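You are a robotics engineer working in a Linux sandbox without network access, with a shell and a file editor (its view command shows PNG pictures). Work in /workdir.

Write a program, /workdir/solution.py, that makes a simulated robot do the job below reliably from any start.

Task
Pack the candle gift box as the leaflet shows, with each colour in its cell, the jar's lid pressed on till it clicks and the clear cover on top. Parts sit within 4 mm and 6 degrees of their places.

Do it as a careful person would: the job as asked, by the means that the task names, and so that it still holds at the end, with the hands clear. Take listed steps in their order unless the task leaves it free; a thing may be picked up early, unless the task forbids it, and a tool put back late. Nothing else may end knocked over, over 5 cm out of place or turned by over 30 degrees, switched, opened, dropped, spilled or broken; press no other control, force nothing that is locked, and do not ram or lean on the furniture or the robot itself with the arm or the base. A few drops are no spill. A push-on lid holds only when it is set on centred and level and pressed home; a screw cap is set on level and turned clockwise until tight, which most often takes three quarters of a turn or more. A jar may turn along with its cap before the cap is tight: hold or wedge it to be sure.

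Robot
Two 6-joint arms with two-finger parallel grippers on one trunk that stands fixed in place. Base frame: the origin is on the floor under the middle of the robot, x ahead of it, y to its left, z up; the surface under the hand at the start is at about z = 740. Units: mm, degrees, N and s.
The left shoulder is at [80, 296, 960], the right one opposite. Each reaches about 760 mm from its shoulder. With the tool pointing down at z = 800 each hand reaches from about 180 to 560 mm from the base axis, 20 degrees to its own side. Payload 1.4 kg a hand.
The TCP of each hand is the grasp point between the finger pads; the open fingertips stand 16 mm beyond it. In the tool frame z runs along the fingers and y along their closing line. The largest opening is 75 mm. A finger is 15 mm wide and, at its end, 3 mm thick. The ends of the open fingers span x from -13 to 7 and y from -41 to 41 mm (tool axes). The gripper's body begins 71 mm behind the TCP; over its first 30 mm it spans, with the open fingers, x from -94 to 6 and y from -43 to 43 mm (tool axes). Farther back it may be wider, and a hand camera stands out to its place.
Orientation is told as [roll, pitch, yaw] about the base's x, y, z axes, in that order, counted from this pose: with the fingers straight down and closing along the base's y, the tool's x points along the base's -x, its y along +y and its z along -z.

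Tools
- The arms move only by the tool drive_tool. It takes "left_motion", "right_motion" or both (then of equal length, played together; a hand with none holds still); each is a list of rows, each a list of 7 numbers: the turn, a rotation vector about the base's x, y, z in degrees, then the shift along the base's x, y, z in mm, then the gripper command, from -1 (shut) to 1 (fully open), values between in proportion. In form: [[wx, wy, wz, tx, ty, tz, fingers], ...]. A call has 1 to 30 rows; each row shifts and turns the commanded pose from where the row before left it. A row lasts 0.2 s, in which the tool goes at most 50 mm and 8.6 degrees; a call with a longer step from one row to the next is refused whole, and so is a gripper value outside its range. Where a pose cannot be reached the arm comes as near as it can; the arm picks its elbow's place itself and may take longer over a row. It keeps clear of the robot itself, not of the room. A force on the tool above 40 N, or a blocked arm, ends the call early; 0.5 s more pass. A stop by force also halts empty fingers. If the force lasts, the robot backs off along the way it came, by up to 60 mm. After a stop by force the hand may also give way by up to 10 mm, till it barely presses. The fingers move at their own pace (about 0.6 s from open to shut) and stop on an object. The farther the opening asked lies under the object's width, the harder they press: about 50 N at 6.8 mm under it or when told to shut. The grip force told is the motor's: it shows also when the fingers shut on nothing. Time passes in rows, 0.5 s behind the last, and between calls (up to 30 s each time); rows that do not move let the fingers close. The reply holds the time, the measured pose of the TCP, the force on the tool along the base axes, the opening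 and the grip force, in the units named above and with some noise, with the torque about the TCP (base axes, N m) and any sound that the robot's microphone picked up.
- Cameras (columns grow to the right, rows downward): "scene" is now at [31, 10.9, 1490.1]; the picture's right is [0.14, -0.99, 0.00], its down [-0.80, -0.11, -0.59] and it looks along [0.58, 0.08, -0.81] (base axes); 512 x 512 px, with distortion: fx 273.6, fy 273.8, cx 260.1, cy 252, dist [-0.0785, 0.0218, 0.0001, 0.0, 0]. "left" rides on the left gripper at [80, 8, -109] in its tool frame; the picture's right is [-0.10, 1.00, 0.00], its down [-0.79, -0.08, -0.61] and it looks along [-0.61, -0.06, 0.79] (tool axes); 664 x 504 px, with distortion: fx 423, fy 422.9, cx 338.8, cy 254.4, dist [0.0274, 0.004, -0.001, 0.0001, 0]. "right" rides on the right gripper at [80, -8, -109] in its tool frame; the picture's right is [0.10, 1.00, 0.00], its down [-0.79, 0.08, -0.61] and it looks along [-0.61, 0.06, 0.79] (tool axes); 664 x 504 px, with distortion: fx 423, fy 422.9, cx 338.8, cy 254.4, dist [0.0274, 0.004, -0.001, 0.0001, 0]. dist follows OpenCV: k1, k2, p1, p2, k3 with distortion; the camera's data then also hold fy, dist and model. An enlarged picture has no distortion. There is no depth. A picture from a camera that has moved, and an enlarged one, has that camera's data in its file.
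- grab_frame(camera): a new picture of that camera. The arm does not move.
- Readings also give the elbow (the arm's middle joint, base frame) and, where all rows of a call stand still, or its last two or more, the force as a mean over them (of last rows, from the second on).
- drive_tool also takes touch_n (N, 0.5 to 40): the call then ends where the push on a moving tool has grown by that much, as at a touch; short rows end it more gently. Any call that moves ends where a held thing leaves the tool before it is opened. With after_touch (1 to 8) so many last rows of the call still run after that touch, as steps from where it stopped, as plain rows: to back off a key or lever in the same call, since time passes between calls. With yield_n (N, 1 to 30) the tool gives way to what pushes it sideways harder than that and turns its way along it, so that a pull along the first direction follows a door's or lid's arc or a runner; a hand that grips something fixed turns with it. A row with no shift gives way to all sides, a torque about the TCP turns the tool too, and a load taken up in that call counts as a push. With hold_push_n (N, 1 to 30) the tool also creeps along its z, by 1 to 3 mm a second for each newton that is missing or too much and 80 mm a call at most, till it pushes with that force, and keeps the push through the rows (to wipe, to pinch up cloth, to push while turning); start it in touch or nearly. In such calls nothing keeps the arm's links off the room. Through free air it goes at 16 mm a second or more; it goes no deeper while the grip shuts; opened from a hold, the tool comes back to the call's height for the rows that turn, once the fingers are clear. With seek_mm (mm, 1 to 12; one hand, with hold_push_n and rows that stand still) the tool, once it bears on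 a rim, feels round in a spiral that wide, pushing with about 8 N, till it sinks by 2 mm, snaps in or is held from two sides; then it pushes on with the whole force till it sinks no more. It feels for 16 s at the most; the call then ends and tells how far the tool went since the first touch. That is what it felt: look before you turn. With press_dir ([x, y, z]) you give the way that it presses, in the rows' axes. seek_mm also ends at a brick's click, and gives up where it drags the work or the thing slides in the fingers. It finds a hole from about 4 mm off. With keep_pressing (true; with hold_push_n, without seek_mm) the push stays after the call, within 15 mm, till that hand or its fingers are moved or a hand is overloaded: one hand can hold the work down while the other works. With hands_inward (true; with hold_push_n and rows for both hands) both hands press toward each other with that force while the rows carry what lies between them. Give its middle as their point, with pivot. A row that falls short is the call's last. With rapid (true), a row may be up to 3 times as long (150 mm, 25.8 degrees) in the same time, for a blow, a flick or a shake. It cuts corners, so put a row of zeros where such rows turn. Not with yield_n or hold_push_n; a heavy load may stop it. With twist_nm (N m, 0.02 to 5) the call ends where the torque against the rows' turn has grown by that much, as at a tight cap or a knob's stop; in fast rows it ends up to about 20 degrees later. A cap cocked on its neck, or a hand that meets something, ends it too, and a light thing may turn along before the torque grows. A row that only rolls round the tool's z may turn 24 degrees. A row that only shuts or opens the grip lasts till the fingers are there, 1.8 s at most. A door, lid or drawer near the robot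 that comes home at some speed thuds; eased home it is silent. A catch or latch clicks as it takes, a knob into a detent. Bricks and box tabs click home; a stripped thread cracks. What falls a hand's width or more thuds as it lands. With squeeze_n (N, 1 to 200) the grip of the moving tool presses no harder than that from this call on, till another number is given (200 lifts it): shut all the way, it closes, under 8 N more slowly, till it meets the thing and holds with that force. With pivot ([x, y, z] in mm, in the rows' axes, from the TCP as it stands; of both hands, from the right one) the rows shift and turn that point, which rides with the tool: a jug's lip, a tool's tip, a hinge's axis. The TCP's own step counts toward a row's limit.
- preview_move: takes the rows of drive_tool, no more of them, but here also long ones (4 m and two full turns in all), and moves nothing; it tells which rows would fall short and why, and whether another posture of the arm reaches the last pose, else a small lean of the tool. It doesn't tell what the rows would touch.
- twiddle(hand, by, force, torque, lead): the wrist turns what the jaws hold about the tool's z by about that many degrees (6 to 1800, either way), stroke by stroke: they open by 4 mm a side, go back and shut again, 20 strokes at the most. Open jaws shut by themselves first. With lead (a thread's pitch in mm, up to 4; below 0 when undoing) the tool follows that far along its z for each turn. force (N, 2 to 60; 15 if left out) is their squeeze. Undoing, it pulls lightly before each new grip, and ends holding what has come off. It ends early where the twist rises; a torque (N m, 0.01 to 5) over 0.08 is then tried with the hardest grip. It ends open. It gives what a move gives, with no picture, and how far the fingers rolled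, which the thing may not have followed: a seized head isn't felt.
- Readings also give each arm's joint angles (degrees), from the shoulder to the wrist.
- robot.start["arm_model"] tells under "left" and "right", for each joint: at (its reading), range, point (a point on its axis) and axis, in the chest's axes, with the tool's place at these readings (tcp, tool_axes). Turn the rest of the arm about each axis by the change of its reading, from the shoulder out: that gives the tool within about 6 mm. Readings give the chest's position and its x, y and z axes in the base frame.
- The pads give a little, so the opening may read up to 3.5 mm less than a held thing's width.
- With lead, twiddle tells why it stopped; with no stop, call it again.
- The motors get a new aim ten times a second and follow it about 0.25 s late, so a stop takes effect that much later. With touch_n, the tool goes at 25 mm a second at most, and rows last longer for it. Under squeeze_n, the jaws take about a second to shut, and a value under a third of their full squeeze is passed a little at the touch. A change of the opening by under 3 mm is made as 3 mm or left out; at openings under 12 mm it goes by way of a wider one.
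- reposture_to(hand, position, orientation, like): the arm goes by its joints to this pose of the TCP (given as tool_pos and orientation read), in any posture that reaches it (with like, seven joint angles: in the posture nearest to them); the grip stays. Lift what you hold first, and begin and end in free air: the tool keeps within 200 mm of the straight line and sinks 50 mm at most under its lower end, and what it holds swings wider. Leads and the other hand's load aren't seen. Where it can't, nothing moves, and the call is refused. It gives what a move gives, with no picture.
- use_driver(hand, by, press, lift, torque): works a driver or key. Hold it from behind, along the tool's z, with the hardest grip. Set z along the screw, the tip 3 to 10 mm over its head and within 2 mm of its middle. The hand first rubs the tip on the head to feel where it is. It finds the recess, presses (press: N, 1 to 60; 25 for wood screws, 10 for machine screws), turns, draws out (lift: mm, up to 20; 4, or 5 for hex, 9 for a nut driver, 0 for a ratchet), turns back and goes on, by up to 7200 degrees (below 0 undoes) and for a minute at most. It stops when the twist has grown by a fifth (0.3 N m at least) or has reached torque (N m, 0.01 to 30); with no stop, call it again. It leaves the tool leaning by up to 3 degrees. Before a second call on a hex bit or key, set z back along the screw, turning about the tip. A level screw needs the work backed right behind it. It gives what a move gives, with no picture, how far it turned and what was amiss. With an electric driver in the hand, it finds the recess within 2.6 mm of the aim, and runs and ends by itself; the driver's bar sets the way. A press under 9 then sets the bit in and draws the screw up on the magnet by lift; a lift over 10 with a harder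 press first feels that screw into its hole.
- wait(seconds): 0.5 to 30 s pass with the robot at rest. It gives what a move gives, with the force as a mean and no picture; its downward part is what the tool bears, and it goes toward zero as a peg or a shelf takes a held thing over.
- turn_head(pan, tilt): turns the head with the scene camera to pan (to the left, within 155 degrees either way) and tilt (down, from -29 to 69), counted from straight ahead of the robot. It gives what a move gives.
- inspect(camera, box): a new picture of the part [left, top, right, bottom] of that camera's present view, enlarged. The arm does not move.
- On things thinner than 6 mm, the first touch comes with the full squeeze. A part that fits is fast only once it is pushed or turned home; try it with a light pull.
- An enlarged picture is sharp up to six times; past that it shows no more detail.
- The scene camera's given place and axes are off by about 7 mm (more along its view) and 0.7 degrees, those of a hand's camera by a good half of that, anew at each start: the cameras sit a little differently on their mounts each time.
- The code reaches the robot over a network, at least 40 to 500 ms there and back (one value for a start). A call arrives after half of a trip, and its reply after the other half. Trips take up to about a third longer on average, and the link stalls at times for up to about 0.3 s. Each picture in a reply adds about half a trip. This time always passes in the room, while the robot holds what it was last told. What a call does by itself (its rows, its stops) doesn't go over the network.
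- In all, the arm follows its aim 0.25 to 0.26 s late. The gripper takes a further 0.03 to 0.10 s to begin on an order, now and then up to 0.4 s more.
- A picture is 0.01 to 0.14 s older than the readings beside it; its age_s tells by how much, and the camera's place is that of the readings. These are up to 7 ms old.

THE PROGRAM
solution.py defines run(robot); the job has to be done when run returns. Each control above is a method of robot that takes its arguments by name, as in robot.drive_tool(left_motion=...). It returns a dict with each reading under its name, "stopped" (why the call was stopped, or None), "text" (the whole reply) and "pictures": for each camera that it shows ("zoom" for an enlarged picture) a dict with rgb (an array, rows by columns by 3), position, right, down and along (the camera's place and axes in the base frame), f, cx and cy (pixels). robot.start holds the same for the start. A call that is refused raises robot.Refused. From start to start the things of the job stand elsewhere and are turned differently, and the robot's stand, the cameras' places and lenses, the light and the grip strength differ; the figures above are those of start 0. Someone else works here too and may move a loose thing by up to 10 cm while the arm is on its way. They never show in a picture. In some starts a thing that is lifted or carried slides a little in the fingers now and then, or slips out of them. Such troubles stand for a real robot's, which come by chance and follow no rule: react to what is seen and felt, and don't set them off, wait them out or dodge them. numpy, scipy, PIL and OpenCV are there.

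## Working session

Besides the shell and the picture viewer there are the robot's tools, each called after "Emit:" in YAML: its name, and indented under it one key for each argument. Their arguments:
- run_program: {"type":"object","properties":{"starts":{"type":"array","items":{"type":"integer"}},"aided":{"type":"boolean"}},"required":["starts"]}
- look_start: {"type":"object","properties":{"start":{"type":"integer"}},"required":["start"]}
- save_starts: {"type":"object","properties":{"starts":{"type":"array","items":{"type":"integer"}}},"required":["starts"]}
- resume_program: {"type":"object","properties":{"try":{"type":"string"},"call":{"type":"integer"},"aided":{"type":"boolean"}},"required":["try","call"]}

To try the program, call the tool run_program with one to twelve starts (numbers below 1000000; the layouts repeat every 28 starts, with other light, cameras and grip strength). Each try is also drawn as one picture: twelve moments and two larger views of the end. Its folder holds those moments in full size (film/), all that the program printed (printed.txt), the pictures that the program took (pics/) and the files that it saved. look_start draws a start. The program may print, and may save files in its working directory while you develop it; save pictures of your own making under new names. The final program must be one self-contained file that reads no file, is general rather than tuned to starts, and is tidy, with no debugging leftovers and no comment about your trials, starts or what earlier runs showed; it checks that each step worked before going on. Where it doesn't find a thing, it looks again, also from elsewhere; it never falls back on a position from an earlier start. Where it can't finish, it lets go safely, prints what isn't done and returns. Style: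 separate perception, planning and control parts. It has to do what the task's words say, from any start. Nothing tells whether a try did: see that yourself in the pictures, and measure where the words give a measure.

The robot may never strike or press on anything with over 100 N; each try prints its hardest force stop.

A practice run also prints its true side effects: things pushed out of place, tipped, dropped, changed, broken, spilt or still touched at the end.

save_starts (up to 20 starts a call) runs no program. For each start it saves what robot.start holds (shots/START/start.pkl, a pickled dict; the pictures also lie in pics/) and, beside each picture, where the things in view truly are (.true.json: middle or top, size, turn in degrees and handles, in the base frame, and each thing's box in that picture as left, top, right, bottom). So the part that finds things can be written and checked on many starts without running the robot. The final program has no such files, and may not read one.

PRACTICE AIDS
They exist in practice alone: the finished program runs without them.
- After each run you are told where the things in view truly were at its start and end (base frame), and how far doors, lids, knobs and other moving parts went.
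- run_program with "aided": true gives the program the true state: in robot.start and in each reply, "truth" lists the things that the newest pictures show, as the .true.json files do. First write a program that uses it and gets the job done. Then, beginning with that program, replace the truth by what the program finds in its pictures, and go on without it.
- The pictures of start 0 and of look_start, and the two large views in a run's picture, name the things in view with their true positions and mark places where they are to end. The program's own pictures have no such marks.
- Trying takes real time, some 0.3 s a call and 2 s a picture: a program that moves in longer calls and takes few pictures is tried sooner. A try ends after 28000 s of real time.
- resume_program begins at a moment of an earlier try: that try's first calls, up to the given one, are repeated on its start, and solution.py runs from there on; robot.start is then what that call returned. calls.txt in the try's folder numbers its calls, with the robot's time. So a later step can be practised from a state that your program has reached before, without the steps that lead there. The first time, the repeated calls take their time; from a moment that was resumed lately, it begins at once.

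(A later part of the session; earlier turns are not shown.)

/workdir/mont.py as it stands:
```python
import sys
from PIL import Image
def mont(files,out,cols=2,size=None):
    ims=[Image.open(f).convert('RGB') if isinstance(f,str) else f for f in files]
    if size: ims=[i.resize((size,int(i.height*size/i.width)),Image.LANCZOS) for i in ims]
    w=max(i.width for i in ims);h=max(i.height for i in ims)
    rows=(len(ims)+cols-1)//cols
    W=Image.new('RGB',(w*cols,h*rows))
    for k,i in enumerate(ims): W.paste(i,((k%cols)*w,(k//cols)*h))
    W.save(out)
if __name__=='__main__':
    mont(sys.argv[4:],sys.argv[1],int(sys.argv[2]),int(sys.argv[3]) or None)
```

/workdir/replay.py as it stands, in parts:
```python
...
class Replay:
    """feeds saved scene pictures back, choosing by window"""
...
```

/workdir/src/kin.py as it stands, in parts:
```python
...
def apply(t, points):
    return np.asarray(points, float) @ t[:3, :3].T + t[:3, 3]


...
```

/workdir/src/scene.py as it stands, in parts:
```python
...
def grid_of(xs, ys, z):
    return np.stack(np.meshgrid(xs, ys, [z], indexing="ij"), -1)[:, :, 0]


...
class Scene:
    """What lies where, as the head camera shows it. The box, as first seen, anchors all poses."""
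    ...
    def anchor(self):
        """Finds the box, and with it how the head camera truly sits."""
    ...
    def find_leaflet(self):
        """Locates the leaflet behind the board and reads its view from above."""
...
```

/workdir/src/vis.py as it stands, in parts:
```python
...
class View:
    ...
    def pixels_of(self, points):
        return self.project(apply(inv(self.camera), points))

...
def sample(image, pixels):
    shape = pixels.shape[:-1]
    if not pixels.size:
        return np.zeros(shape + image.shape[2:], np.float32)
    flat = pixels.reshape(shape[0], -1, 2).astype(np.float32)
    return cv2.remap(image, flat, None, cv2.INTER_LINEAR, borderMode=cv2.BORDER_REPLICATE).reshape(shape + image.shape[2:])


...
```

```bash
cd /workdir; cat src/scene.py
```

```text
from track import *

# ---------------------------------------------------------------- perception: finding the things on the table

# Lowest hue, highest hue and least saturation of each colour, once the board's mat is made neutral.
TINTS = {"orange": (14, 42, 0.42), "green": (80, 140, 0.30), "blue": (190, 228, 0.22), "pink": (318, 362, 0.27),
         "purple": (245, 305, 0.13), "crimson": (325, 365, 0.52)}
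ENOUGH = {"short": 0.42, "long": 0.42, "jar": 0.55, "lid": 0.55, "tulip": 0.46, "cover": 0.36}
STOCK = {("short", None): 2, ("long", None): 2, ("jar", None): 1, ("lid", None): 1, ("cover", None): 1,
         **{("tulip", colour): 2 for colour in WAX}}
SCHEME_CELLS = {(i, j): (64.6 + 29.4 * i, -151.2 + 27.5 * j) for i in (1, 0, -1) for j in (1, 0, -1) if i or j}
LYING_TILT, LYING_HEIGHT = 84.0, 19.0


class NotFound(Exception):
    """Something that the job needs is not in the pictures."""


def flat(place, x):
    """The pose turned about z and shifted along the table."""
    return nudged(place, [0, 0, x[0], x[1], x[2], 0])


def grid_of(xs, ys, z):
    return np.stack(np.meshgrid(xs, ys, [z], indexing="ij"), -1)[:, :, 0]


def peaks(image, least, apart):
    rows, columns = np.nonzero((image > least) & (image >= cv2.dilate(image, np.ones((2 * int(apart) + 1,) * 2))))
    found = []
    for pixel in np.stack([columns, rows], 1)[np.argsort(-image[rows, columns])]:
        if all(norm(pixel - other) > apart for other in found):
            found.append(pixel)
    return found


def fit_part(part, view, starts, spread, model=None, reaches=(7, 4, 2.5, 2)):
    """Fits the part from each of these poses; gives (merit, pose, fit), the best first."""
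    results = []
    for start in starts:
        edges = model(start) if model else part.edges
        sight = Sight(view, edges, lambda x: inv(view.camera) @ part.nudged(start, x))
        fit = fit_edges([sight], np.zeros(6), spread, reaches)
        fit.share *= min(1.0, sight.seen / 0.5)
        results.append((fit.share - 0.002 * fit.surprise, part.nudged(start, fit.x), fit))
    return sorted(results, key=lambda result: -result[0])


def spins(place, angles=(0, 20, 40)):
    return [place @ pose(axis_rot(2, angle)) for angle in angles]


class Scene:
    """What lies where, as the head camera shows it. The box, as first seen, anchors all poses."""

    def __init__(self, robot):
        self.robot = robot
        self.error = np.zeros(6)
        self.balance = np.ones(3, np.float32)
        self.wide = self.box = self.board = self.leaflet = self.scheme = None
        self.views, self.parts = [], []

    def look(self, centre=None, half=0):
        """The whole view, or that many pixels to each side of a point, enlarged."""
        window = None
        if centre is not None:
            pixel = np.clip(self.wide.pixels_of(centre), half, [self.wide.width - half, self.wide.height - half])
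            window = np.r_[pixel - half, pixel + half].round()
        view = take_picture(self.robot, "scene", window)
        view.camera = nudged(view.told, self.error)
        if centre is None:
            self.wide = view
        return view

    def tint(self, colours, name):
        low, high, least = TINTS[name]
        hsv = cv2.cvtColor(colours * self.balance, cv2.COLOR_RGB2HSV)
        return (((hsv[..., 0] - low) % 360 <= high - low) & (hsv[..., 1] > least) & (hsv[..., 2] > 0.13)).astype(np.float32)

    # The furniture of the job: box, board and leaflet.

    def spot_box(self):
        """The middle of the pink square in the whole view."""
        points = grid_of(np.arange(100, 950, 4.0), np.arange(-560, 560, 4.0), BOARD_Z + 20)
        colours = sample(self.wide.soft, self.wide.pixels_of(points))
        pink = np.clip((colours[..., 0] - colours[..., 1]) / (colours[..., 0] + 0.1), 0, 0.14)
        merit = cv2.blur(pink, (49, 47)) - 0.8 * cv2.blur(pink, (69, 67))
        return points[np.unravel_index(merit.argmax(), merit.shape)] * [1, 1, 0] + UP * BOARD_Z

    def box_model(self):
        screens = self.screens()
        return lambda eye: box_edges(eye, screens)

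    def anchor(self):
        """Finds the box, and with it how the head camera truly sits."""
        self.error = np.zeros(6)
        self.look()
        guess = pose(None, self.spot_box())
        view = self.look(guess[:3, 3], 52)
        sight = Sight(view, box_edges, lambda x: inv(nudged(view.told, x[:6])) @ flat(guess, x[6:]))
        fits = []
        for yaw in (0, 7, -7, 14, -14):
            start = np.r_[np.zeros(6), yaw, 0, 0]
            for turn in best_shifts(sight, start, 60, 2, (-2, 0, 2)):
                pixel = view.project(exp_rot(turn) @ apply(inv(view.told), guess[:3, 3]))
                start[7:] = (view.on_level(pixel, BOARD_Z) - guess[:3, 3])[:2]
                fits.append(fit_edges([sight], start, [0.7] * 3 + [7] * 3 + [5, 60, 60], (14, 10, 6, 4, 2.5, 2, 2)))
            best = max(fits, key=lambda f: f.score, default=None)
            if best and best.share > 0.55:
                break
        if best is None or best.share < 0.45:
            raise NotFound("the box")
        self.error, self.box = best.x[:6], flat(guess, best.x[6:])
        self.wide.camera = nudged(self.wide.told, self.error)
        self.find_board()

    def find_board(self):
        guess = self.box @ pose(None, (-35, 25, 0))
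        views = [self.look(apply(guess, (0, y, 0)), 85) for y in (-290, 290)]
        sights = [Sight(v, board_edges, lambda x, v=v: inv(v.camera) @ flat(guess, x)) for v in views]
        fit = fit_edges(sights, np.zeros(3), [5, 60, 60], (10, 6, 3, 2))
        for turn in best_shifts(sights[0], np.zeros(3), 110, 4, (-8, -4, 0, 4, 8)) if fit.share < 0.45 else []:
            seen = apply(guess, (0, -290, 0))
            pixel = views[0].project(exp_rot(turn) @ apply(inv(views[0].camera), seen))
            start = np.r_[0, (views[0].on_level(pixel, BOARD_Z) - seen)[:2]]
            fit = max(fit, fit_edges(sights, start, [5, 60, 60], (30, 20, 10, 6, 3, 2)), key=lambda f: f.score)
        if fit.share < 0.3:
            raise NotFound("the board")
        self.board = flat(guess, fit.x)
        points = apply(self.board, grid_of(np.linspace(-135, 135, 15), np.linspace(-420, 420, 40), 0))
        colours = sample(self.wide.soft, self.wide.pixels_of(points)).reshape(-1, 3)
        self.grey = np.median(colours[saturation(colours) < 0.2], 0)
        self.balance = (np.array([0.60, 0.62, 0.65]) / self.grey).astype(np.float32)

    def find_leaflet(self):
        """Locates the leaflet behind the board and reads its view from above."""
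        guess = self.board @ pose(axis_rot(1, -LEAFLET_SLOPE), (230, -25, TABLE_Z + 2 - BOARD_Z))
        view = self.look(apply(guess, (140, 0, 0)), 85)
        grey = view.soft.mean(2)
        dark = cv2.GaussianBlur(np.minimum(cv2.morphologyEx(grey, cv2.MORPH_BLACKHAT, np.ones((7, 7))), 0.12), (0, 0), 1.5)
        lines = leaflet_edges(None).rows[::3, :3]
        shifts = grid_of(np.arange(-60, 61, 3.0), np.arange(-90, 91, 3.0), 0).reshape(-1, 1, 3)
        found = []
        for yaw in np.arange(-15, 15.1, 1.0):
            merit = sample(dark, view.pixels_of(apply(flat(guess, (yaw, 0, 0)), lines) + shifts)).mean(1)
            found.append((merit.max(), yaw, *shifts[merit.argmax(), 0, :2]))
        start = flat(guess, max(found)[1:])
        sight = Sight(view, leaflet_edges, lambda x: inv(view.camera) @ nudged(start, x))
        fit = fit_edges([sight], np.zeros(6), [0.5, 1, 2, 5, 5, 1], (5, 3, 2))
        if fit.share < 0.4:
            raise NotFound("the leaflet")
        self.leaflet = nudged(start, fit.x)
        view = self.look(apply(self.leaflet, (64.6, -151.2, 0)), 43)
        rings = np.array([[[r * math.cos(a), r * math.sin(a), 0] for a in np.arange(0, 6.28, 0.2) for r in (5.5, 7, 8.5)]])
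        scheme = {}
        for cell, centre in SCHEME_CELLS.items():
            colours = sample(view.soft, view.pixels_of(apply(self.leaflet, rings + [*centre, 0])))
            votes = {colour: self.tint(colours, colour).mean() for colour in ("orange", "green", "blue")}
            scheme[cell] = max(votes, key=votes.get) if max(votes.values()) > 0.15 else "pink"
        if sorted(scheme.values()) != sorted(list(WAX) * 2):
            raise NotFound("the leaflet's colours")
        self.scheme = scheme

    def follow_box(self, view):
        """Measures the box again, since it is loose; tells whether it is still near its last place."""
        sight = Sight(view, self.box_model(), lambda x: inv(view.camera) @ flat(self.box, x))
        fit = fit_edges([sight], np.zeros(3), [3, 20, 20], (4, 2.5, 2))
        for turn in best_shifts(sight, np.zeros(3), 70, 3, (-8, -4, 0, 4, 8)) if fit.share < 0.45 else []:
            pixel = view.project(exp_rot(turn) @ apply(inv(view.camera), self.box[:3, 3]))
            start = np.r_[0, (view.on_level(pixel, BOARD_Z) - self.box[:3, 3])[:2]]
            fit = max(fit, fit_edges([sight], start, [8, 60, 60], (20, 12, 8, 4, 2.5, 2)), key=lambda f: f.score)
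        if fit.share > 0.33:
            self.box = flat(self.box, fit.x)
        self.box_share = fit.share
        return fit.share > 0.33

    # The loose parts.

    def in_box(self, point, margin=0.0):
        return bool((np.abs(apply(inv(self.box), point)[:2]) < BOX_OUT + margin).all())

    def board_depth(self, point):
        """How far a point lies inside the board's edge, and the way out over the nearest edge."""
        local = apply(inv(self.board), point)[:2]
        room = BOARD_HALF - np.abs(local)
        axis = int(room.argmin())
        return room[axis], self.board[:3, axis] * np.sign(local[axis])

    def ground(self, point):
        if self.in_box(point):
            return BOARD_Z + BOX_FLOOR
        return BOARD_Z if self.board_depth(point)[0] > 0 else TABLE_Z

    def on_table(self, point):
        x, y, _ = apply(inv(self.board), point)
        return -215 < x < 560 and -640 < y < 620

    def before_leaflet(self, view, pixel):
        """Whether this pixel shows the leaflet."""
        eye, ray = apply(inv(self.leaflet), view.camera[:3, 3]), (inv(self.leaflet) @ view.camera)[:3, :3] @ view.rays(pixel)
        x, y, _ = eye - ray * eye[2] / ray[2]
        return 0 < x < LEAFLET_HEIGHT and abs(y) < LEAFLET_HALF

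    def screens(self, skip=None):
        """Blocks in the box's frame for the parts in and round it."""
        return [p.screen(self.box) for p in self.parts if p is not skip and p.kind != "cover" and self.in_box(p.middle, 60)]

    def visible(self, part):
        """The part's edges at a pose, without those that the box and its neighbours hide."""
        def model(place):
            blocks = box_blocks()[1:] + self.screens(part) if self.in_box(place[:3, 3], 40) else []
            if part.kind in ROUND:
                blocks = [b for b in blocks if not (np.abs(apply(inv(self.box), place[:3, 3]) - np.mean(b, 0))[:2] < 12).all()
                          or part.kind == "jar"]
            into = inv(self.box) @ place
            return lambda eye: part.edges(eye).without_hidden(eye, blocks, into)
        return model

    def best_view(self, point):
        """The sharpest picture that shows the point well inside its frame."""
        def merit(view):
            pixel = view.pixels_of(point)
            room = min(pixel.min(), view.width - pixel.max()) / view.focal[0] * norm(point - view.camera[:3, 3])
            return min(room, 60) + 1e-3 * view.focal[0]
        return max(self.views, key=merit)

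    def measure(self, part, trials, least=None):
        """Tries (poses, spread) in turn till one fits well; the best becomes the part's pose."""
        best = None
        for starts, spread in trials:
            starts = starts() if callable(starts) else starts
            if not starts:
                continue
            view = self.best_view(apply(starts[0], UP * part.size[2] / 2))
            merit, place, fit = fit_part(part, view, starts, spread, self.visible(part))[0]
            if best is None or merit > best[0] + 0.03:
                best = merit, place, fit
            if best[0] > ENOUGH[part.kind] + 0.2:
                break
        if best is None or best[0] < (least or ENOUGH[part.kind]):
            return False
        part.share, part.pose, part.cov = best[0], best[1], best[2].cov
        return True

    def round_trials(self, part, view, pixel):
        """The ways in which a round part that shows at this pixel may stand, lean or lie."""
        height = {"tulip": 31.0, "jar": 41.0, "lid": 14.0}[part.kind]
        ground = self.ground(view.on_level(pixel, BOARD_Z + height))
        mark = view.on_level(pixel, ground + height)
        turns = (0, 20, 40) if part.kind == "tulip" else (0,)
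        trials = [(spins(pose(None, mark - UP * height), turns), [0.4, 0.4, 20, 8, 8, 0.7])]
        depth, out = self.board_depth(mark)
        if -45 < depth < 20:
            other = BOARD_Z + TABLE_Z - ground
            trials.append((spins(pose(None, view.on_level(pixel, other + height) - UP * height), turns), trials[0][1]))
            mark = view.on_level(pixel, TABLE_Z + 4 + height)
            leaning = [pose(exp_rot(np.cross(UP, out) * tilt), mark) @ pose(None, -UP * height) for tilt in (10, 23)]
            trials.append(([s for place in leaning for s in spins(place, turns)], [7, 7, 20, 8, 8, 2]))
        if part.kind == "lid" and self.in_box(mark):
            trials.append(([pose(None, view.on_level(pixel, ground + 58) - UP * height)], [8, 8, 1, 6, 6, 4]))
        if part.kind == "tulip":
            trials.append((lambda: self.lying_starts(part, view, view.on_level(pixel, ground + LYING_HEIGHT)), [5, 5, 8, 5, 5, 2.5]))
        return trials

    def lying_starts(self, part, view, mark):
        starts = [pose(axis_rot(2, heading) @ axis_rot(1, LYING_TILT), mark) @ pose(None, -UP * 24) for heading in range(0, 360, 30)]
        ranked = fit_part(part, view, starts, [2, 2, 20, 8, 8, 2], lambda _: lambda eye: wax_edges(eye, part.colour), (7, 4, 2.5))
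        return [s for _, place, _ in ranked[:3] for s in spins(place, (0, 15, 30, 45))]

    def missing(self, kind, colour=None):
        return STOCK[kind, colour] - sum(p.kind == kind and p.colour == colour for p in self.parts)

    def explained(self, view, pixel):
        """Whether a known round part covers this pixel."""
        return any(cv2.pointPolygonTest(cv2.convexHull(view.pixels_of(apply(p.pose, p.corners() * [0.8, 0.8, 0.75])).astype(np.float32)),
                                        (float(pixel[0]), float(pixel[1])), False) > 0 for p in self.parts if p.kind in ROUND)

    def search_round(self):
        """Looks for missing candles and the lid at patches of their colours."""
        for tint in ("purple", "orange", "green", "blue", "pink"):
            kinds = {"purple": [("jar", None)], "orange": [("tulip", tint), ("lid", None)]}.get(tint, [("tulip", tint)])
            for view in self.views:
                if not any(self.missing(*kind) > 0 for kind in kinds):
                    break
                scale = view.focal[0] / norm(self.box[:3, 3] - view.camera[:3, 3])
                patches = cv2.GaussianBlur(self.tint(view.soft, tint), (0, 0), 9 * scale)
                if tint == "pink":
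                    patches -= 0.9 * cv2.GaussianBlur(patches, (0, 0), 30 * scale)
                for pixel in peaks(patches, 0.28, 18 * scale)[:10]:
                    mark = view.on_level(pixel, BOARD_Z + 25)
                    if (not self.on_table(mark) or self.best_view(mark) is not view or self.before_leaflet(view, pixel)
                            or self.explained(view, pixel)):
                        continue
                    found = [Part(kind, None, colour) for kind, colour in kinds if self.missing(kind, colour) > 0]
                    found = [p for p in found if self.measure(p, self.round_trials(p, view, pixel))]
                    self.parts += sorted(found, key=lambda p: ENOUGH[p.kind] - p.share)[:1]

    def search_cards(self):
        """Looks for missing dividers in the rack and at their places in the box."""
        places = [(self.board @ pose(None, at), CARDS) for at in RACK]
        places += [(self.box @ place, [kind]) for kind in CARDS for place in card_places(kind)]
        for place, kinds in places:
            if any(p.kind in CARDS and norm((p.pose - place)[:2, 3]) < 12 for p in self.parts):
                continue
            found = [Part(kind, None) for kind in kinds if self.missing(kind) > 0]
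            found = [p for p in found if self.measure(p, [([place], [0.5, 0.3, 0.5, 2, 2, 0.5])])]
            self.parts += sorted(found, key=lambda p: -p.share)[:1]

    def search_cover(self):
        """Finds the cover by its ribbon, whose bow is the widest crimson patch."""
        for view in self.views:
            if self.missing("cover") < 1:
                return
            scale = view.focal[0] / norm(self.box[:3, 3] - view.camera[:3, 3])
            crimson = self.tint(view.soft, "crimson")
            near = cv2.GaussianBlur(crimson, (0, 0), 2.5 * scale)
            ribbon = np.array([[x, 0, 72 + 12 * (abs(x) < 36)] for x in range(-90, 91, 6)], float)
            trim = cover_edges(UP * 500).rows
            points = np.vstack([ribbon, trim[trim[:, 9] == TRIM][::4, :3]])
            for pixel in peaks(cv2.GaussianBlur(crimson, (0, 0), 14 * scale), 0.2, 50 * scale)[:3]:
                mark = view.on_level(pixel, BOARD_Z + 80)
                if not self.on_table(mark) or self.best_view(mark) is not view or self.before_leaflet(view, pixel):
                    continue
                shifts = grid_of(np.arange(-30, 31, 3.0), np.arange(-30, 31, 3.0), -80).reshape(-1, 1, 3) + mark
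                found = []
                for yaw in range(0, 180, 3):
                    merit = sample(near, view.pixels_of(points @ axis_rot(2, yaw).T + shifts)).mean(1)
                    found.append((merit.max(), yaw, shifts[merit.argmax(), 0]))
                starts = [pose(axis_rot(2, yaw), at) for _, yaw, at in sorted(found, key=lambda f: -f[0])[:3]]
                cover = Part("cover", None)
                if self.missing("cover") and self.measure(cover, [(starts * 2, [2.5, 2.5, 4, 6, 6, 3])]):
                    self.measure(cover, [([cover.pose], [2.5, 2.5, 4, 6, 6, 3])])
                    self.parts.append(cover)

    def confirm(self, part):
        """Measures a known part again where it is thought to be."""
        if part.kind in CARDS:
            raised = [shifted(part.pose, UP * z) for z in (6, 12, 18, 26, 33)] if self.in_box(part.middle) else []
            return self.measure(part, [([part.pose], [0.5, 0.5, 0.5, 1.2, 1.2, 1.5]), (raised, [4, 4, 1, 2, 2, 4])])
        upright = tilt_of(part.pose) < 2.5 and abs(part.pose[2, 3] - self.ground(part.middle)) < 3
        if part.kind == "cover" or not upright:
            return self.measure(part, [([part.pose], [3, 3, 5, 4, 4, 2])])
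        level = pose(axis_rot(2, yaw_of(part.pose)), (*part.pose[:2, 3], self.ground(part.middle)))
        spread = [0.4, 0.4, 20, 5, 5, 0.5]
        return self.measure(part, [([level], spread), (spins(level, (20, 40) if part.kind == "tulip" else ()), spread),
                                   ([level], [8, 8, 20, 5, 5, 3])])

    def survey(self, wider=False):
        """New pictures of the table; brings the box and all parts up to date."""
        view = self.look(apply(self.box, (-45, 0, 20)), 62)
        if not self.follow_box(view):
            self.look()
            self.box = pose(self.board[:3, :3], self.spot_box())
            view = self.look(apply(self.box, (-45, 0, 20)), 62)
            if not self.follow_box(view):
                raise NotFound("the box")
        spots = [(10, -380), (10, 330)] + [(330, -420), (330, 400), (-120, -420), (-120, 450)] * wider
        self.views = [view] + [self.look(apply(self.board, (x, y, 20)), 88) for x, y in spots]
        self.parts = [part for part in self.parts if self.confirm(part)]
        self.search_cards()
        self.search_cover()
        self.search_round()
```

```bash
cd /workdir; cat src/plan.py src/ctl.py src/devlog.py
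```

```text
from track import *

# ---------------------------------------------------------------- planning: room to move


class Block:
    def __init__(self, frame, low, high):
        low, high = np.asarray(low, float), np.asarray(high, float)
        self.back = inv(frame @ pose(None, (low + high) / 2))
        self.half = (high - low) / 2

    def excess(self, local):
        return np.abs(local) - self.half

    def distance(self, points):
        over = self.excess(apply(self.back, points))
        return np.sqrt((np.maximum(over, 0) ** 2).sum(-1)) + np.minimum(over.max(-1), 0)


class Drum(Block):
    """A round thing that widens evenly from its foot to its top."""

    def __init__(self, frame, foot, top, height):
        super().__init__(frame, (-top, -top, 0), (top, top, height))
        self.foot, self.top = foot, top

    def excess(self, local):
        radius = np.interp(local[..., 2], [-self.half[2], self.half[2]], [self.foot, self.top])
        return np.stack([np.hypot(local[..., 0], local[..., 1]) - radius, np.abs(local[..., 2]) - self.half[2]], -1)


def shell_points(low, high, spacing):
    """Points on the faces of a block."""
    axes = [np.linspace(a, b, max(2, math.ceil((b - a) / spacing) + 1)) for a, b in zip(low, high)]
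    grid = np.stack(np.meshgrid(*axes), -1).reshape(-1, 3)
    return grid[((grid == low) | (grid == high)).any(1)]


def hand_hull(opening, load=None):
    """Points (x, y, z, padding) on the fingers, the body, the camera and a load, in the tool frame."""
    levels = [-55.0, -41.0, -28.0, -15.0, -3.0, 6.0, FINGER_TIP]
    rows = []
    for z in (FINGER_TIP, 11, 6, 1, -4, -10, -16, -24, -32, -42, -55):
        back = np.interp(z, levels, [-68, -57, -45, -33, -20.6, -13.6, -4.5])
        thick = np.interp(z, levels, [24, 20, 14, 8.6, 6, 4.4, 3])
        for x in np.linspace(back, FINGER_FRONT, 3 if z > 8 else 5):
            rows += [[x, sign * (opening / 2 + y), z, 0] for sign in (1, -1) for y in (0, thick)]
    body = np.vstack([shell_points((-94, -48, -100), (6, 48, -68), 25), shell_points((10, -30, -135), (97, 30, -96), 22)])
    rows += [[*p, 4] for p in body] + [[-44, 0, -130, 48], [-44, 0, -170, 48]]
    return np.array(rows + ([] if load is None else [[*p, 0] for p in load]), float)


def clearance(tools, hull, obstacles):
    """The least distance between the hull at each pose and any obstacle (capped at 60 mm)."""
    tools = np.asarray(tools).reshape(-1, 4, 4)
    points = (hull[:, :3] @ tools[:, :3, :3].transpose(0, 2, 1) + tools[:, None, :3, 3]).astype(np.float32)
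    pads = np.broadcast_to(hull[:, 3], points.shape[:2])
    least = np.full(points.shape[:2], 60.0)
    lowest = points[..., 2] - pads
    for obstacle in obstacles:
        top = inv(obstacle.back)[2, 3] + np.abs(obstacle.back[:3, 2]) @ obstacle.half
        near = lowest < top + 60
        least[near] = np.minimum(least[near], obstacle.distance(points[near]) - pads[near])
    return least.min(1)


def raised(tracker, q, height, inward=0.0):
    """Readings that put the tool higher and nearer to the shoulder, as far as the joints allow."""
    tool = tracker.tool(q)
    back = unit((arm_root(tracker.hand) - tool[:3, 3]) * [1, 1, 0])
    lifted = tracker.solve(shifted(tool, UP * height + back * inward))[0]
    return np.clip(lifted, JOINT_LOW + 2, JOINT_HIGH - 2) if height or inward else q


def route(tracker, start, goal, hull, obstacles):
    """A path of readings over the obstacles, and how far it falls short of the wanted room."""
    ends = tracker.tool(np.array([start, goal]))
    room = clearance(ends, hull, obstacles)
    level = ends[:, 2, 3].max()
    best = None
    for height, inward in ((None, 0), (0, 0), (25, 0), (50, 0), (80, 0), (120, 20), (120, 80), (180, 60)):
        stops = [start, goal]
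        if height is not None:
            stops[1:1] = [raised(tracker, q, level + height - t[2, 3], inward) for q, t in zip(stops, ends)]
        path = np.vstack([np.linspace(a, b, 2 + int(np.abs(b - a).max() / 3))[1:] for a, b in zip(stops, stops[1:])])
        tools = tracker.tool(path)
        away = np.array([[norm(g[3:]) + 2 * norm(g[:3]) for g in (gap(t, end) for end in ends)] for t in tools])
        wanted = np.minimum((room - 1 + 0.25 * away).min(1), 28)
        lack = float((wanted - clearance(tools, hull, obstacles)).max())
        if best is None or lack < best[1] - 1:
            best = path, lack
        if lack <= 0:
            break
    return best
from track import *

# ---------------------------------------------------------------- control


class Blocked(Exception):
    """A move was cut short."""


class Arm:
    """Drives one arm along paths of joint readings, making up for its joints' friction."""

    FRICTION = np.array([0.3, 1.1, 0.7, 0.7, 0.65, 0.6])
    SCATTER = np.array([0.1, 0.25, 0.35, 0.2, 0.15, 0.15])
    FINE = [0, 3, 4, 5]

    def __init__(self, robot, hand):
        self.robot, self.hand = robot, hand
        self.tracker = HandTracker(hand)
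        self.q = None
        self.fingers = 1.0
        self.read(robot.start)
        self.aim = self.q.copy()
        # Per joint: the aim's steady lead (sag) and its friction band, with their covariance.
        self.lead = np.stack([np.zeros(6), self.FRICTION], 1)
        self.lead_cov = np.array([np.diag([f * f, 0.1 * f * f]) for f in self.FRICTION])

    def read(self, reply):
        h = self.hand
        told = pose(Rotation.from_euler("xyz", reply[h + "_orientation"], degrees=True).as_matrix() @ TOOL_DOWN,
                    reply[h + "_tool_pos"])
        q = np.delete(np.array(reply[h + "_joint angles"], float), 2)
        weight = np.array([20.0] * 3 + [10.0] * 3)
        slopes = pose_slopes(lambda at: forward(h, at), q) * weight[:, None]
        q += np.linalg.solve(slopes.T @ slopes + 100 * np.eye(6), slopes.T @ (gap(told, forward(h, q)) * weight))
        if self.q is not None:
            self.tracker.moved(np.abs(q - self.q).sum())
        self.q, self.reply = q, reply
        self.opening = float(reply[h + "_grip_width"])
        self.force = np.array(reply[h + "_contact_force"], float)

    @property
    def tool(self):
        return self.tracker.tool(self.q)

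    @property
    def camera(self):
        return self.tracker.camera(self.q)

    def play(self, aims, **options):
        """Sends joint aims as rows of the tool's motion; tells whether all of them ran."""
        aims = np.clip(np.atleast_2d(aims), JOINT_LOW + 0.3, JOINT_HIGH - 0.3)
        poses = forward(self.hand, np.vstack([self.aim, aims]))
        rows = []
        for a, b in zip(poses, poses[1:]):
            step = gap(b, a)
            parts = max(1, math.ceil(max(norm(step[:3]) / 8.4, norm(step[3:]) / 49)))
            rows += [[float(v) for v in step / parts] + [self.fingers]] * parts
        for first in range(0, len(rows), 30):
            self.read(self.robot.drive_tool(**{self.hand + "_motion": rows[first:first + 30]}, **options))
            if self.reply["stopped"] or "out of reach" in self.reply["text"]:
                self.lose_aim()
                return False
        self.aim = aims[-1]
        return True

    def lose_aim(self):
        """After a stop the robot's aim is somewhere near the readings."""
        self.aim = self.q + self.lead[:, 0]
        self.lead_cov[:, 0, 0] += self.FRICTION ** 2

    def learn_friction(self, goal, sense):
        self.lead_cov += np.einsum("j,ab->jab", self.FRICTION ** 2, np.diag([0.004, 0.002]))
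        for j in np.flatnonzero(sense):
            row = np.array([1.0, sense[j]])
            miss = np.clip(goal[j] - self.q[j], -2.0, 2.0)
            gain = self.lead_cov[j] @ row / (row @ self.lead_cov[j] @ row + self.SCATTER[j] ** 2)
            self.lead[j] += gain * miss
            self.lead_cov[j] -= np.outer(gain, row @ self.lead_cov[j])
        self.lead[:, 1] = np.clip(self.lead[:, 1], 0.4 * self.FRICTION, 2.5 * self.FRICTION)

    def follow(self, path, pace=30.0, free=True, **options):
        """Goes through the path at pace mm a row and leaves the joints at rest; free: nothing is touched."""
        path = np.vstack([self.q, path])
        poses = forward(self.hand, path)
        steps = np.array([gap(b, a) for a, b in zip(poses, poses[1:])])
        length = np.r_[0, np.cumsum(np.max([np.linalg.norm(steps[:, 3:], axis=1), 4.5 * np.linalg.norm(steps[:, :3], axis=1),
                                            3.5 * np.abs(np.diff(path, axis=0)).max(1)], 0))]
        count = math.ceil(length[-1] / pace + 1e-6)
        speeds = np.r_[0.4, 0.8, np.ones(count - 2), 0.6, 0.25] if count > 2 else np.ones(count)
        marks = np.cumsum(speeds) / speeds.sum() * length[-1]
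        points = np.stack([np.interp(marks, length, path[:, j]) for j in range(6)], 1)
        change = np.diff(np.vstack([self.q, points]), axis=0)
        sense = np.sign(change) * (np.abs(change) > 0.02) * (np.abs(change).sum(0) > 0.04)
        aims = points + self.lead[:, 0] + self.lead[:, 1] * sense
        done = self.play(np.vstack([aims, aims[-1], aims[-1], points[-1] + self.lead[:, 0]]), **options)
        if done and free:
            self.learn_friction(points[-1], sense[-1])
        return done

    def line(self, target, spacing=8.0):
        """The readings along a straight way to a true pose."""
        now = self.tool
        step = gap(target, now)
        count = max(1, math.ceil(max(norm(step[3:]), 4 * norm(step[:3])) / spacing))
        path, room = self.tracker.solve([nudged(now, step * (i + 1) / count) for i in range(count)])
        if room[-1] < -0.5:
            raise Blocked("the %s hand cannot reach its aim" % self.hand)
        return path

    def go(self, target, pace=12.0, **options):
        return self.follow(self.line(target), pace, **options)

    def miss(self, target, at):
        return gap(target @ pose(None, at), self.tool @ pose(None, at))

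    def settle(self, target, tolerance, at=(0.0, 0.0, 0.0), tries=6, free=True):
        """Brings the tool's point `at` within the tolerance (turn, shift; base axes) of its target.

        The shoulder and elbow slip in jumps, so the finer joints do the work wherever they can.
        """
        tolerance = np.asarray(tolerance, float)
        for _ in range(tries):
            miss = self.miss(target, at) / tolerance
            if np.abs(miss).max() <= 1:
                return True
            slopes = pose_slopes(lambda q: self.tracker.tool(q) @ pose(None, at), self.q) / tolerance[:, None]
            for joints in (self.FINE, self.FINE + [1], list(range(6))):
                step = np.zeros(6)
                part = slopes[:, joints]
                step[joints] = np.linalg.solve(part.T @ part + 0.02 * np.eye(len(joints)), part.T @ miss)
                if np.abs(miss - slopes @ step).max() < 0.75:
                    break
            step[np.abs(slopes * step).max(0) < 0.25] = 0
            if not self.follow(self.q + step, 8.0, free):
                return False
        return bool(np.abs(self.miss(target, at) / tolerance).max() <= 1)

    def grip(self, opening, squeeze=None, rows=2):
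        """Sets the fingers' opening (0 shuts them) with the arm at rest."""
        self.fingers = float(np.clip(2 * opening / FULL_OPENING - 1, -1, 1))
        options = {} if squeeze is None else {"squeeze_n": squeeze}
        self.play([self.aim] * rows, **options)

    def look(self, box=None):
        """A picture of the hand's camera with the fingers blocked out."""
        view = take_picture(self.robot, self.hand, box)
        self.tracker.block_hand(view, self.opening)
        return view
from ctl import *
import pickle
from PIL import Image
np.set_printoptions(precision=2,suppress=True,linewidth=170)
class DEV:
    n=0; tag=''; arms={}; extra=None; truth=None
def dev_state():
    return {h:dict(q=a.q.copy(),x=a.tracker.x.copy(),cov=a.tracker.cov.copy(),opening=a.opening,aim=a.aim.copy(),clock=a.reply['clock']) for h,a in DEV.arms.items()}
def take_picture(robot,camera,box=None):
    r=robot.grab_frame(camera=camera) if box is None else robot.inspect(camera=camera,box=[int(v) for v in box])
    p=dict(list(r['pictures'].values())[0]); v=View(p)
    name='v%03d_%s%s_%s'%(DEV.n,camera[0],'' if box is None else 'z',DEV.tag); DEV.n+=1
    Image.fromarray(p.pop('rgb')).save(name+'.png',compress_level=1)
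    DEV.truth=r.get('truth')
    p.update(cam=camera,box=box,truth=r.get('truth'),arms=dev_state(),extra=DEV.extra() if DEV.extra else None)
    pickle.dump(p,open(name+'.pkl','wb')); v.name=name
    return v
LOG=open('log.txt','w',buffering=1) if __name__!='solution' and __name__!='devlog' else None
def log(*a): print(*a,file=LOG)
PLAYS=[]
_play=Arm.play
def _logged_play(self,aims,**o):
    q0=self.q.copy(); a0=self.aim.copy(); r=_play(self,aims,**o)
    PLAYS.append(dict(hand=self.hand,q0=q0,aim0=a0,aims=np.atleast_2d(aims).copy(),q=self.q.copy(),lead=self.lead.copy(),F=self.force.copy(),T=np.array(self.reply[self.hand+'_wrist_torque']),ok=r,clock=self.reply['clock'],tag=DEV.tag,w=self.opening))
    if len(PLAYS)%10==0: pickle.dump(PLAYS,open('plays.pkl','wb'))
    return r
Arm.play=_logged_play
```

```bash
cd /workdir; cat src/p7.py src/p8.py replay.py /tmp/t1.py
```

```text
from devlog import *
from plan import *
import traceback
PAD=np.array([[x,0,z] for z in np.linspace(-20,FINGER_TIP,37) for x in np.linspace(np.interp(z,[-28,-15,-3,6,15.8],[-45,-33,-20.6,-13.6,-4.5]),6.5,9)])
def grasp(yaw,lean,point,depth):
    rot=tool_rot(yaw,lean); pad=PAD@rot.T; low=pad[:,2].min(); ins=pad[pad[:,2]<low+depth]
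    return pose(rot,np.array(point,float)-[ins[:,0].mean(),ins[:,1].mean(),low+depth])
def run(robot):
    arms={h:Arm(robot,h) for h in HANDS}; DEV.arms=arms
    def extra(a): return [l for l in a.reply['text'].split('\n') if not l.startswith(('left','right','chest','clock','head'))]
    def say(a,s,T): log('%.1f'%a.reply['clock'],s,'miss',gap(T,a.tool),'F',a.force,'w',a.opening,a.reply[a.hand+'_gripper_force'],a.reply['stopped'],*extra(a))
    obst=lambda skip: [Block(np.eye(4),(0,-900,700),(1200,900,840))]
    def transit(a,T,load=None,skip=None):
        q,room=a.tracker.solve(T)
        path,lack=route(a.tracker,a.q,q,hand_hull(a.opening,load),obst(skip))
        ok=a.follow(path); say(a,'transit room %.1f lack %.1f ok %s'%(room,lack,ok),T)
    def park(h): transit(arms[h],pose(tool_rot(35*SIDE[h]),(200,440*SIDE[h],960)))
    for h in HANDS: park(h)
    robot.turn_head(pan=0,tilt=55)
    DEV.tag='all'; sv=take_picture(robot,'scene'); tr=DEV.truth
    d=[t for t in tr if t['name'].startswith('short')]
    bx,by=d[0]['centre'][0],max(t['centre'][1] for t in d)-230
    box=pose(None,(bx,by,BOARD_Z)); DEV.extra=lambda:dict(box=box)
    fixed=[Block(np.eye(4),(0,-900,700),(1200,900,740)),Block(box,(-185,-415,-9),(115,465,0))]+[Block(box,*b) for b in box_blocks()]
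    fixed.append(Block(box@pose(axis_rot(1,33),(170,0,-9)),(0,-260,0),(20,260,320)))
    fixed.append(Block(box,(-92,128,0),(92,233,34)))
    parts=[]
    for t in tr:
        c=t['centre']
        for k in ('tulip','jar candle','lid','cover'):
            if k in t['name']: parts.append(dict(kind=k,name=t['name'],tilt=t['tilt'],h=t['size'][2] if t['tilt']<40 else 44,pose=pose(axis_rot(2,t['yaw']) if k=='cover' else None,(c[0],c[1],c[2]-(t['size'][2]/2 if t['tilt']<40 else 20)))))
    def solid(p): return Block(p['pose'],(-94,-100,0),(94,100,72)) if p['kind']=='cover' else Drum(p['pose'],*([23,23] if p['tilt']<5 else [32,32]),p['h'])
    obst=lambda skip: fixed+[solid(p) for p in parts if p is not skip]
    def learn(a,tag):
        DEV.tag=tag; v=a.look(); before=a.tool
        f=a.tracker.learn_pose(v,a.q,[(box_edges,box)])
        log('   learn',v.name,f.good,'score %.0f share %.2f surprise %.1f'%(f.score,f.share,f.surprise),'corr',gap(a.tool,before)); return f.good
    def settle(a,T,tol,at=(0,0,0)):
        ok=a.settle(T,tol,at); say(a,'  settle %s'%ok,T)
    def szoom(tag,pt,half=43):
        DEV.tag=tag; c=np.clip(sv.project(apply(inv(sv.told),pt)),half,512-half); return take_picture(robot,'scene',[c[0]-half,c[1]-half,c[0]+half,c[1]+half])
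    szoom('box',(bx,by,770),50); szoom('rack',(bx,by+180,770),50); szoom('leaf',(bx+240,by,840),80)
    for dx,dy in ((-30,400),(-90,30),(-100,-300),(90,-330)): szoom('tile',(bx+dx,by+dy,770),80)
    def calib(h):
        a=arms[h]; s=SIDE[h]
        DEV.tag='mount'; log('mount',a.tracker.learn_mount(take_picture(robot,h),a.opening)); n=0
        for yaw,lean,p in ((-40,20,(-110,80,135)),(-80,30,(-60,110,120)),(0,25,(-110,60,120)),(-30,30,(-140,110,150))):
            T=pose(tool_rot(yaw*s,lean),box[:3,3]+np.array(p)*[1,s,1])
            if a.tracker.solve(T)[1]>3 and n<3: transit(a,T); n+=learn(a,'cal')
        assert n
    def choose(a,p,target,depth,op,yaws=range(-120,121,10),top=None,lift=0):
        best=None
        for lean in range(0,50,5):
            Gs=np.array([grasp(y,lean,(0,0,top or p['h']),depth) for y in yaws]); res=[]
            for base,o in ((shifted(p['pose'],UP*lift),op+12),(target,op)):
                Ts=base@Gs; Us=Ts.copy(); Us[:,2,3]+=45
                room=np.minimum(a.tracker.solve(Ts)[1],a.tracker.solve(Us)[1])
                res.append(np.minimum(room,12)*2+np.minimum(clearance(Ts,hand_hull(o),obst(p)),6)*3-1000*(room<2)-lean*.1-np.abs(a.tracker.solve(Ts)[0][:,5])*.02)
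            if p['kind']=='cover':
                i,j=res[0].argmax(),res[1].argmax()
            else: i,j=res[0].argmax(),res[1].argmax()
            s=res[0][i]+res[1][j]
            if best is None or s>best[0]: best=(s,Gs[i],Gs[j],lean,yaws[i],yaws[j])
        log('GRASP',p['name'],best[0],best[3:]); assert best[0]>0; return best[1:3]
    def truth(p): log([ (t['name'],t['centre'],t['yaw'],t['tilt']) for t in DEV.truth if t['name']==p['name'] or 'pink gift' in t['name']])
    def carry(a,p,target,depth,width,squeeze,**kw):
        k=p['kind'][:3]
        G,G2=choose(a,p,target,depth,width+6,**kw); T=p['pose']@G
        a.grip(min(75,width+24),200); transit(a,shifted(T,UP*40)); learn(a,k+'hover')
        settle(a,shifted(T,UP*22),(2,2,2,1.5,1.5,3)); a.go(T); settle(a,T,(2,2,2,1.2,1.2,1.5))
        DEV.tag=k+'atgrip'; a.look(); a.grip(0,squeeze,rows=7); say(a,'gripped',T); held=inv(a.tool)@p['pose']
        DEV.tag=k+'gripped'; a.look(); a.go(shifted(T,UP*45),pace=15); say(a,'lifted',shifted(T,UP*45))
        DEV.tag=k+'lifted'; v=a.look(); truth(p)
        D=target@G2@inv(G)@inv(held)
        load=shell_points((-94,-100,0),(94,100,72),30) if k=='cov' else shell_points((-20,-20,0),(20,20,p['h']),20)
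        transit(a,shifted(D,UP*(70 if k=='cov' else 45)),apply(held,load),p); learn(a,k+'over'); at=held[:3,3]
        if k=='cov': szoom(k+'over',(bx,by,810),58)
        h0=40 if k=='cov' else 15
        settle(a,shifted(D,UP*h0),(1.2,1.2,.5 if k=='cov' else 2,.8,.8,3),at); learn(a,k+'over2'); truth(p)
        if k=='cov': szoom(k+'over2',(bx,by,800),58)
        for z in {'cov':(28,12,0)}.get(k,(0,)):
            a.go(shifted(D,UP*z),pace=5,free=False); say(a,'z%d'%z,shifted(D,UP*z))
        a.grip(width+9,200); say(a,'open',D); DEV.tag=k+'open'; a.look()
        a.go(shifted(a.tool,UP*35)); p['pose']=target; learn(a,k+'after'); truth(p)
    def attempt(f,*x,**k):
        try: f(*x,**k)
        except (AssertionError,Blocked): log(traceback.format_exc()[-300:])
    calib('right'); a=arms['right']
    def peek(p):
        G,_=choose(a,p,shifted(p['pose'],UP*50),10,50,lift=50); transit(a,shifted(p['pose']@G,UP*50)); DEV.tag='peek'+p['kind'][:3]; a.look()
    for p in parts:
        if p['kind'] in('jar candle','lid') or (p['kind']=='tulip' and p['tilt']>3): attempt(peek,p)
    tul=[p for p in parts if p['kind']=='tulip' and p['tilt']<3]
    for p,c,sq in zip(tul[::2],((0,-58),(-62,-58)),(15,200)):
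        attempt(carry,a,p,box@pose(None,(*c,5)),17,44,sq)
    # stiffness
    T=pose(tool_rot(20,15),box[:3,3]+[-30,20,5+16+30])
    if a.tracker.solve(T)[1]>5:
        a.grip(0,20); transit(a,shifted(T,UP*50)); a.go(T); a.go(shifted(T,UP*-29),pace=5,free=False); DEV.tag='stiff'
        q0=a.q.copy(); J=pose_slopes(lambda q:forward('right',q),q0)[5]*180/np.pi/1000
        for f in (3,6,10,15,20,12,5,0):
            a.play([q0+a.lead[:,0]-np.degrees(J*f/np.array([80,80,80,20,10,10]))]*3); say(a,'press%d'%f,T)
        a.go(shifted(T,UP*50),free=False); DEV.tag='repo'
        for i in range(2):
            qa=a.q+a.lead[:,0]+i; Ta=forward('right',qa)
            try:
                a.read(robot.reposture_to(hand='right',position=Ta[:3,3].tolist(),orientation=Rotation.from_matrix(Ta[:3,:3]@TOOL_DOWN).as_euler('xyz',degrees=True).tolist(),like=np.insert(qa,2,0).tolist()))
                log('reposture',a.reply['clock'],a.q-qa,extra(a)); a.aim=qa
            except robot.Refused as e: log('refused',e)
            a.go(shifted(T,UP*70)); say(a,'after repo',shifted(T,UP*70))
    park('right'); szoom('two',(bx,by,770),50); calib('left'); a=arms['left']
    cov=[p for p in parts if p['kind']=='cover'][0]
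    attempt(carry,a,cov,box@pose(axis_rot(2,90),(0,0,4)),13,24,200,yaws=[0,180],top=90)
    park('left'); szoom('end',(bx,by,790),56); pickle.dump(PLAYS,open('plays.pkl','wb'))
from devlog import *
from plan import *
from scene import *
import traceback,time
def run(robot):
    arms={h:Arm(robot,h) for h in HANDS}; DEV.arms=arms
    for h,a in arms.items():
        path,lack=route(a.tracker,a.q,np.array([-24,-22,80,64,95,3.]),hand_hull(75),[Block(np.eye(4),(0,-900,700),(1200,900,850))]); log(a.follow(path),lack,a.q,a.reply['clock'])
    robot.turn_head(pan=0,tilt=55)
    s=Scene(robot)
    for f in (s.anchor,s.find_leaflet,s.survey):
        t=time.process_time(); DEV.tag=f.__name__
        try: f()
        except Exception: log(traceback.format_exc())
        log(f.__name__,time.process_time()-t)
    print(len(s.parts),s.scheme and ''.join(c[0] for c in s.scheme.values()))
from dev import *
import scene as S, vis
class Replay:
    """feeds saved scene pictures back, choosing by window"""
    def __init__(s,files): s.files=list(files); s.used=[]
    def take(s,robot,camera,box=None):
        best=None
        for f in s.files:
            m=pickle.load(open(f+'.pkl','rb'))
            if m['cam']!=camera or (m['box'] is None)!=(box is None): continue
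            d=0 if box is None else np.abs(np.array(m['box'])-box).sum()
            if best is None or d<best[0]: best=(d,f)
        v=load(best[1]); s.used.append(v); return v
def compare(sc,tr,b,verbose=True):
    W=pose(None,(b[0],b[1],749))@inv(sc.box); out=[]
    left=[t for t in tr if not any(k in t['name'] for k in('board','gift box'))]
    for p in sc.parts:
        key={'jar':'white jar','lid':'wooden','tulip':'%s tulip'%p.colour}.get(p.kind,p.kind); c=apply(W@p.pose,UP*(45 if p.kind=='cover' else p.size[2]/2))
        cand=[t for t in left if key in t['name']]
        t=min(cand,key=lambda t:norm(t['centre']-c)) if cand else None
        if t is None or norm(t['centre']-c)>15: out.append('FALSE %s %s %.2f'%(p.name,c,p.share)); continue
        left.remove(t); e=c-t['centre']; dt=tilt_of(p.pose)-(t['tilt'] if t['tilt']<170 else 180-t['tilt'])
        if verbose or norm(e)>2.5 or abs(dt)>3 or p.share<S.ENOUGH[p.kind]+.12: out.append('%s e=%s tilt %.0f/%d sh %.2f'%(p.name,e.round(1),tilt_of(p.pose),t['tilt'],p.share))
    return out+['MISSED %s %s t%d'%(t['name'],t['centre'],t['tilt']) for t in left]
def overlay(sc,v):
    return draw(v,[(v.pixels_of(apply(p.pose,p.edges(apply(inv(p.pose),v.camera[:3,3])).rows[:,:3])),(0,255,255)) for p in sc.parts])
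LAY=pickle.load(open('/workdir/layouts.pkl','rb'))
import sys,time; sys.path.insert(0,'/workdir')
from replay import *
ims=[]; sts=[int(a) for a in sys.argv[1:]] or (1,5,8,9,12,14,15,16)
for st in sts:
    r=Replay(sorted(f[:-4] for f in glob.glob(f'runs/011_start{st}/v0*.pkl'))); S.take_picture=r.take
    sc=S.Scene(None); print('==',st,end=' ')
    for f in (sc.anchor,sc.find_leaflet,sc.survey):
        t=time.time()
        try: f()
        except S.NotFound as e: print('NF',e,end=' ')
        print('%.1fs'%(time.time()-t),end=' ')
    print(sc.box[:2,3]-LAY[st][0],'%.1f'%yaw_of(sc.box),(inv(sc.box)@sc.board)[:2,3],sc.scheme and ''.join(c[0] for c in sc.scheme.values()))
    print(*compare(sc,r.used[0].meta['truth'],LAY[st][0],False),sep='\n'); ims+=[overlay(sc,sc.views[1]),Image.fromarray(r.used[5].rgb)]
mont(ims[::2],'/tmp/m1.png',4,420); mont(ims[1::2],'/tmp/m2.png',4,330)
```

View /workdir/start0/pics/000_scene.png

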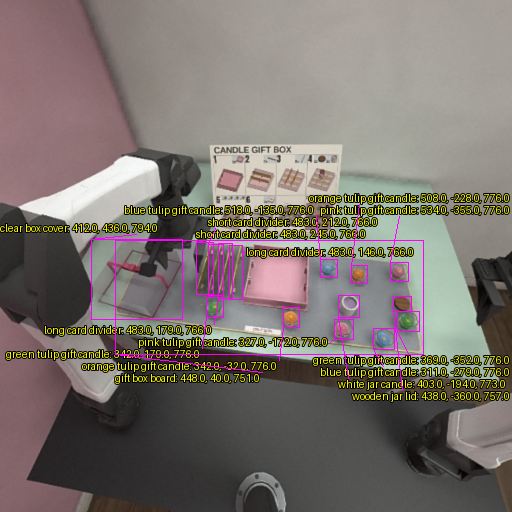

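```bash
cd /workdir; cat dev.py; ls runs/011_start1; python3 /tmp/t1.py 1 16
```

```text
import sys,pickle,glob,os
sys.path.insert(0,'/workdir/src')
from vis import *
from PIL import Image
from mont import mont
np.set_printoptions(precision=2,suppress=True,linewidth=160)
def load(path):
    p=pickle.load(open(path+'.pkl','rb')); p['rgb']=np.array(Image.open(path+'.png').convert('RGB'))
    v=View(p); v.meta=p; return v
def darkmask(v):
    im=cv2.GaussianBlur(v.rgb,(0,0),1.5).astype(int)
    m=((im.max(2)<75)&(im.max(2)-im.min(2)<30)).astype(np.uint8)
    m=cv2.morphologyEx(m,cv2.MORPH_OPEN,np.ones((5,5),np.uint8))
    v.blocked=cv2.dilate(m,np.ones((9,9),np.uint8))>0
def draw(v,items,scale=1,crop=None):
    im=cv2.resize(v.rgb,None,fx=scale,fy=scale,interpolation=cv2.INTER_CUBIC)
    for px,col in items:
        for p in np.atleast_2d(px):
            if np.abs(p).max()<5000: cv2.circle(im,tuple(np.rint(((p+.5)*scale-.5)*8).astype(int)),8,col,-1,cv2.LINE_AA,3)
    if crop: im=im[crop[1]*scale:crop[3]*scale,crop[0]*scale:crop[2]*scale]
    return Image.fromarray(im)
def toolread(st,h): return pose(Rotation.from_euler('xyz',st[h+'_orientation'],degrees=True).as_matrix()@TOOL_DOWN,st[h+'_tool_pos'])
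from track import *
def tracker_of(v,h):
    t=HandTracker(h); a=v.meta['arms'][h]; t.x=a['x'].copy(); t.cov=a['cov'].copy(); return t,a
def handcam(v,learn=True):
    h=v.meta['cam']; t,a=tracker_of(v,h); t.block_hand(v,a['opening'])
    box=(v.meta.get('extra') or {}).get('box')
    if learn and box is not None: v.fit=t.learn_pose(v,a['q'],[(box_edges,box)])
    v.tracker=t; v.tool=t.tool(a['q']); return t.camera(a['q'])
def truth(v,key): return [t for t in v.meta['truth'] if key in t['name']]
def show(sight,x,scale=2,pad=25,found=True):
    rows,px,_,_=sight.lay_out(x)
    lo=np.maximum(px.min(0)-pad,0).astype(int); hi=(px.max(0)+pad).astype(int)
    return draw(sight.view,[(px,(0,255,255))]+([(sight.found,(255,0,0))] if found else []),scale,(*lo,*hi))
def tiles(ims,out,cols,size=400):
    res=[]
    for im in ims:
        s=size/max(im.size); res.append(im.resize((int(im.width*s),int(im.height*s)),Image.LANCZOS))
    mont(res,out,cols)
calls.txt
film
film.png
log.txt
pics
printed.txt
solution.py
v000_s_anchor.pkl
v000_s_anchor.png
v001_sz_anchor.pkl
v001_sz_anchor.png
v002_sz_anchor.pkl
v002_sz_anchor.png
v003_sz_anchor.pkl
v003_sz_anchor.png
v004_sz_find_leaflet.pkl
v004_sz_find_leaflet.png
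v005_sz_find_leaflet.pkl
v005_sz_find_leaflet.png
v006_sz_survey.pkl
v006_sz_survey.png
v007_sz_survey.pkl
v007_sz_survey.png
v008_sz_survey.pkl
v008_sz_survey.png
== 1 0.3s NF the leaflet's colours 1.3s 6.5s [7.39 5.72] -0.1 [-35.08  25.49] None
cover e=[ 2.4  2.5 -2.7] tilt 3/3 sh 0.85
lid e=[ 0.5  2.  -2.4] tilt 16/29 sh 0.56
green tulip e=[ 6.5 -5.  -9. ] tilt 0/0 sh 0.66
MISSED pink tulip gift candle [506.0, -496.0, 760.0] t84
== 16 0.2s NF the leaflet's colours 1.2s 3.7s [  8.88 -11.39] -0.5 [-35.11  25.02] None
green tulip e=[ 4.  -6.4 -9. ] tilt 0/0 sh 0.59
MISSED clear box cover [485.0, 319.0, 793.0] t4
MISSED wooden jar lid [264.0, -159.0, 757.0] t0
```

```bash
cd /workdir; cat > /tmp/l1.py <<'E'
import sys,time; sys.path.insert(0,'/workdir')
from replay import *
ims=[]
for st in (1,5,16):
    r=Replay(sorted(f[:-4] for f in glob.glob(f'runs/011_start{st}/v0*.pkl'))); S.take_picture=r.take
    sc=S.Scene(None); sc.anchor()
    try: sc.find_leaflet()
    except S.NotFound as e: print(e)
    v=r.used[4]
    g=S.grid_of(np.arange(320,-30,-1.),np.arange(230,-230,-1.),0)
    im=sample(v.soft,v.pixels_of(apply(sc.leaflet,g)))
    ims.append(Image.fromarray((im*255).astype(np.uint8)))
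mont(ims,'/tmp/m1.png',3,460)
E
python3 /tmp/l1.py
```

```text
the leaflet's colours
the leaflet's colours
the leaflet's colours
```

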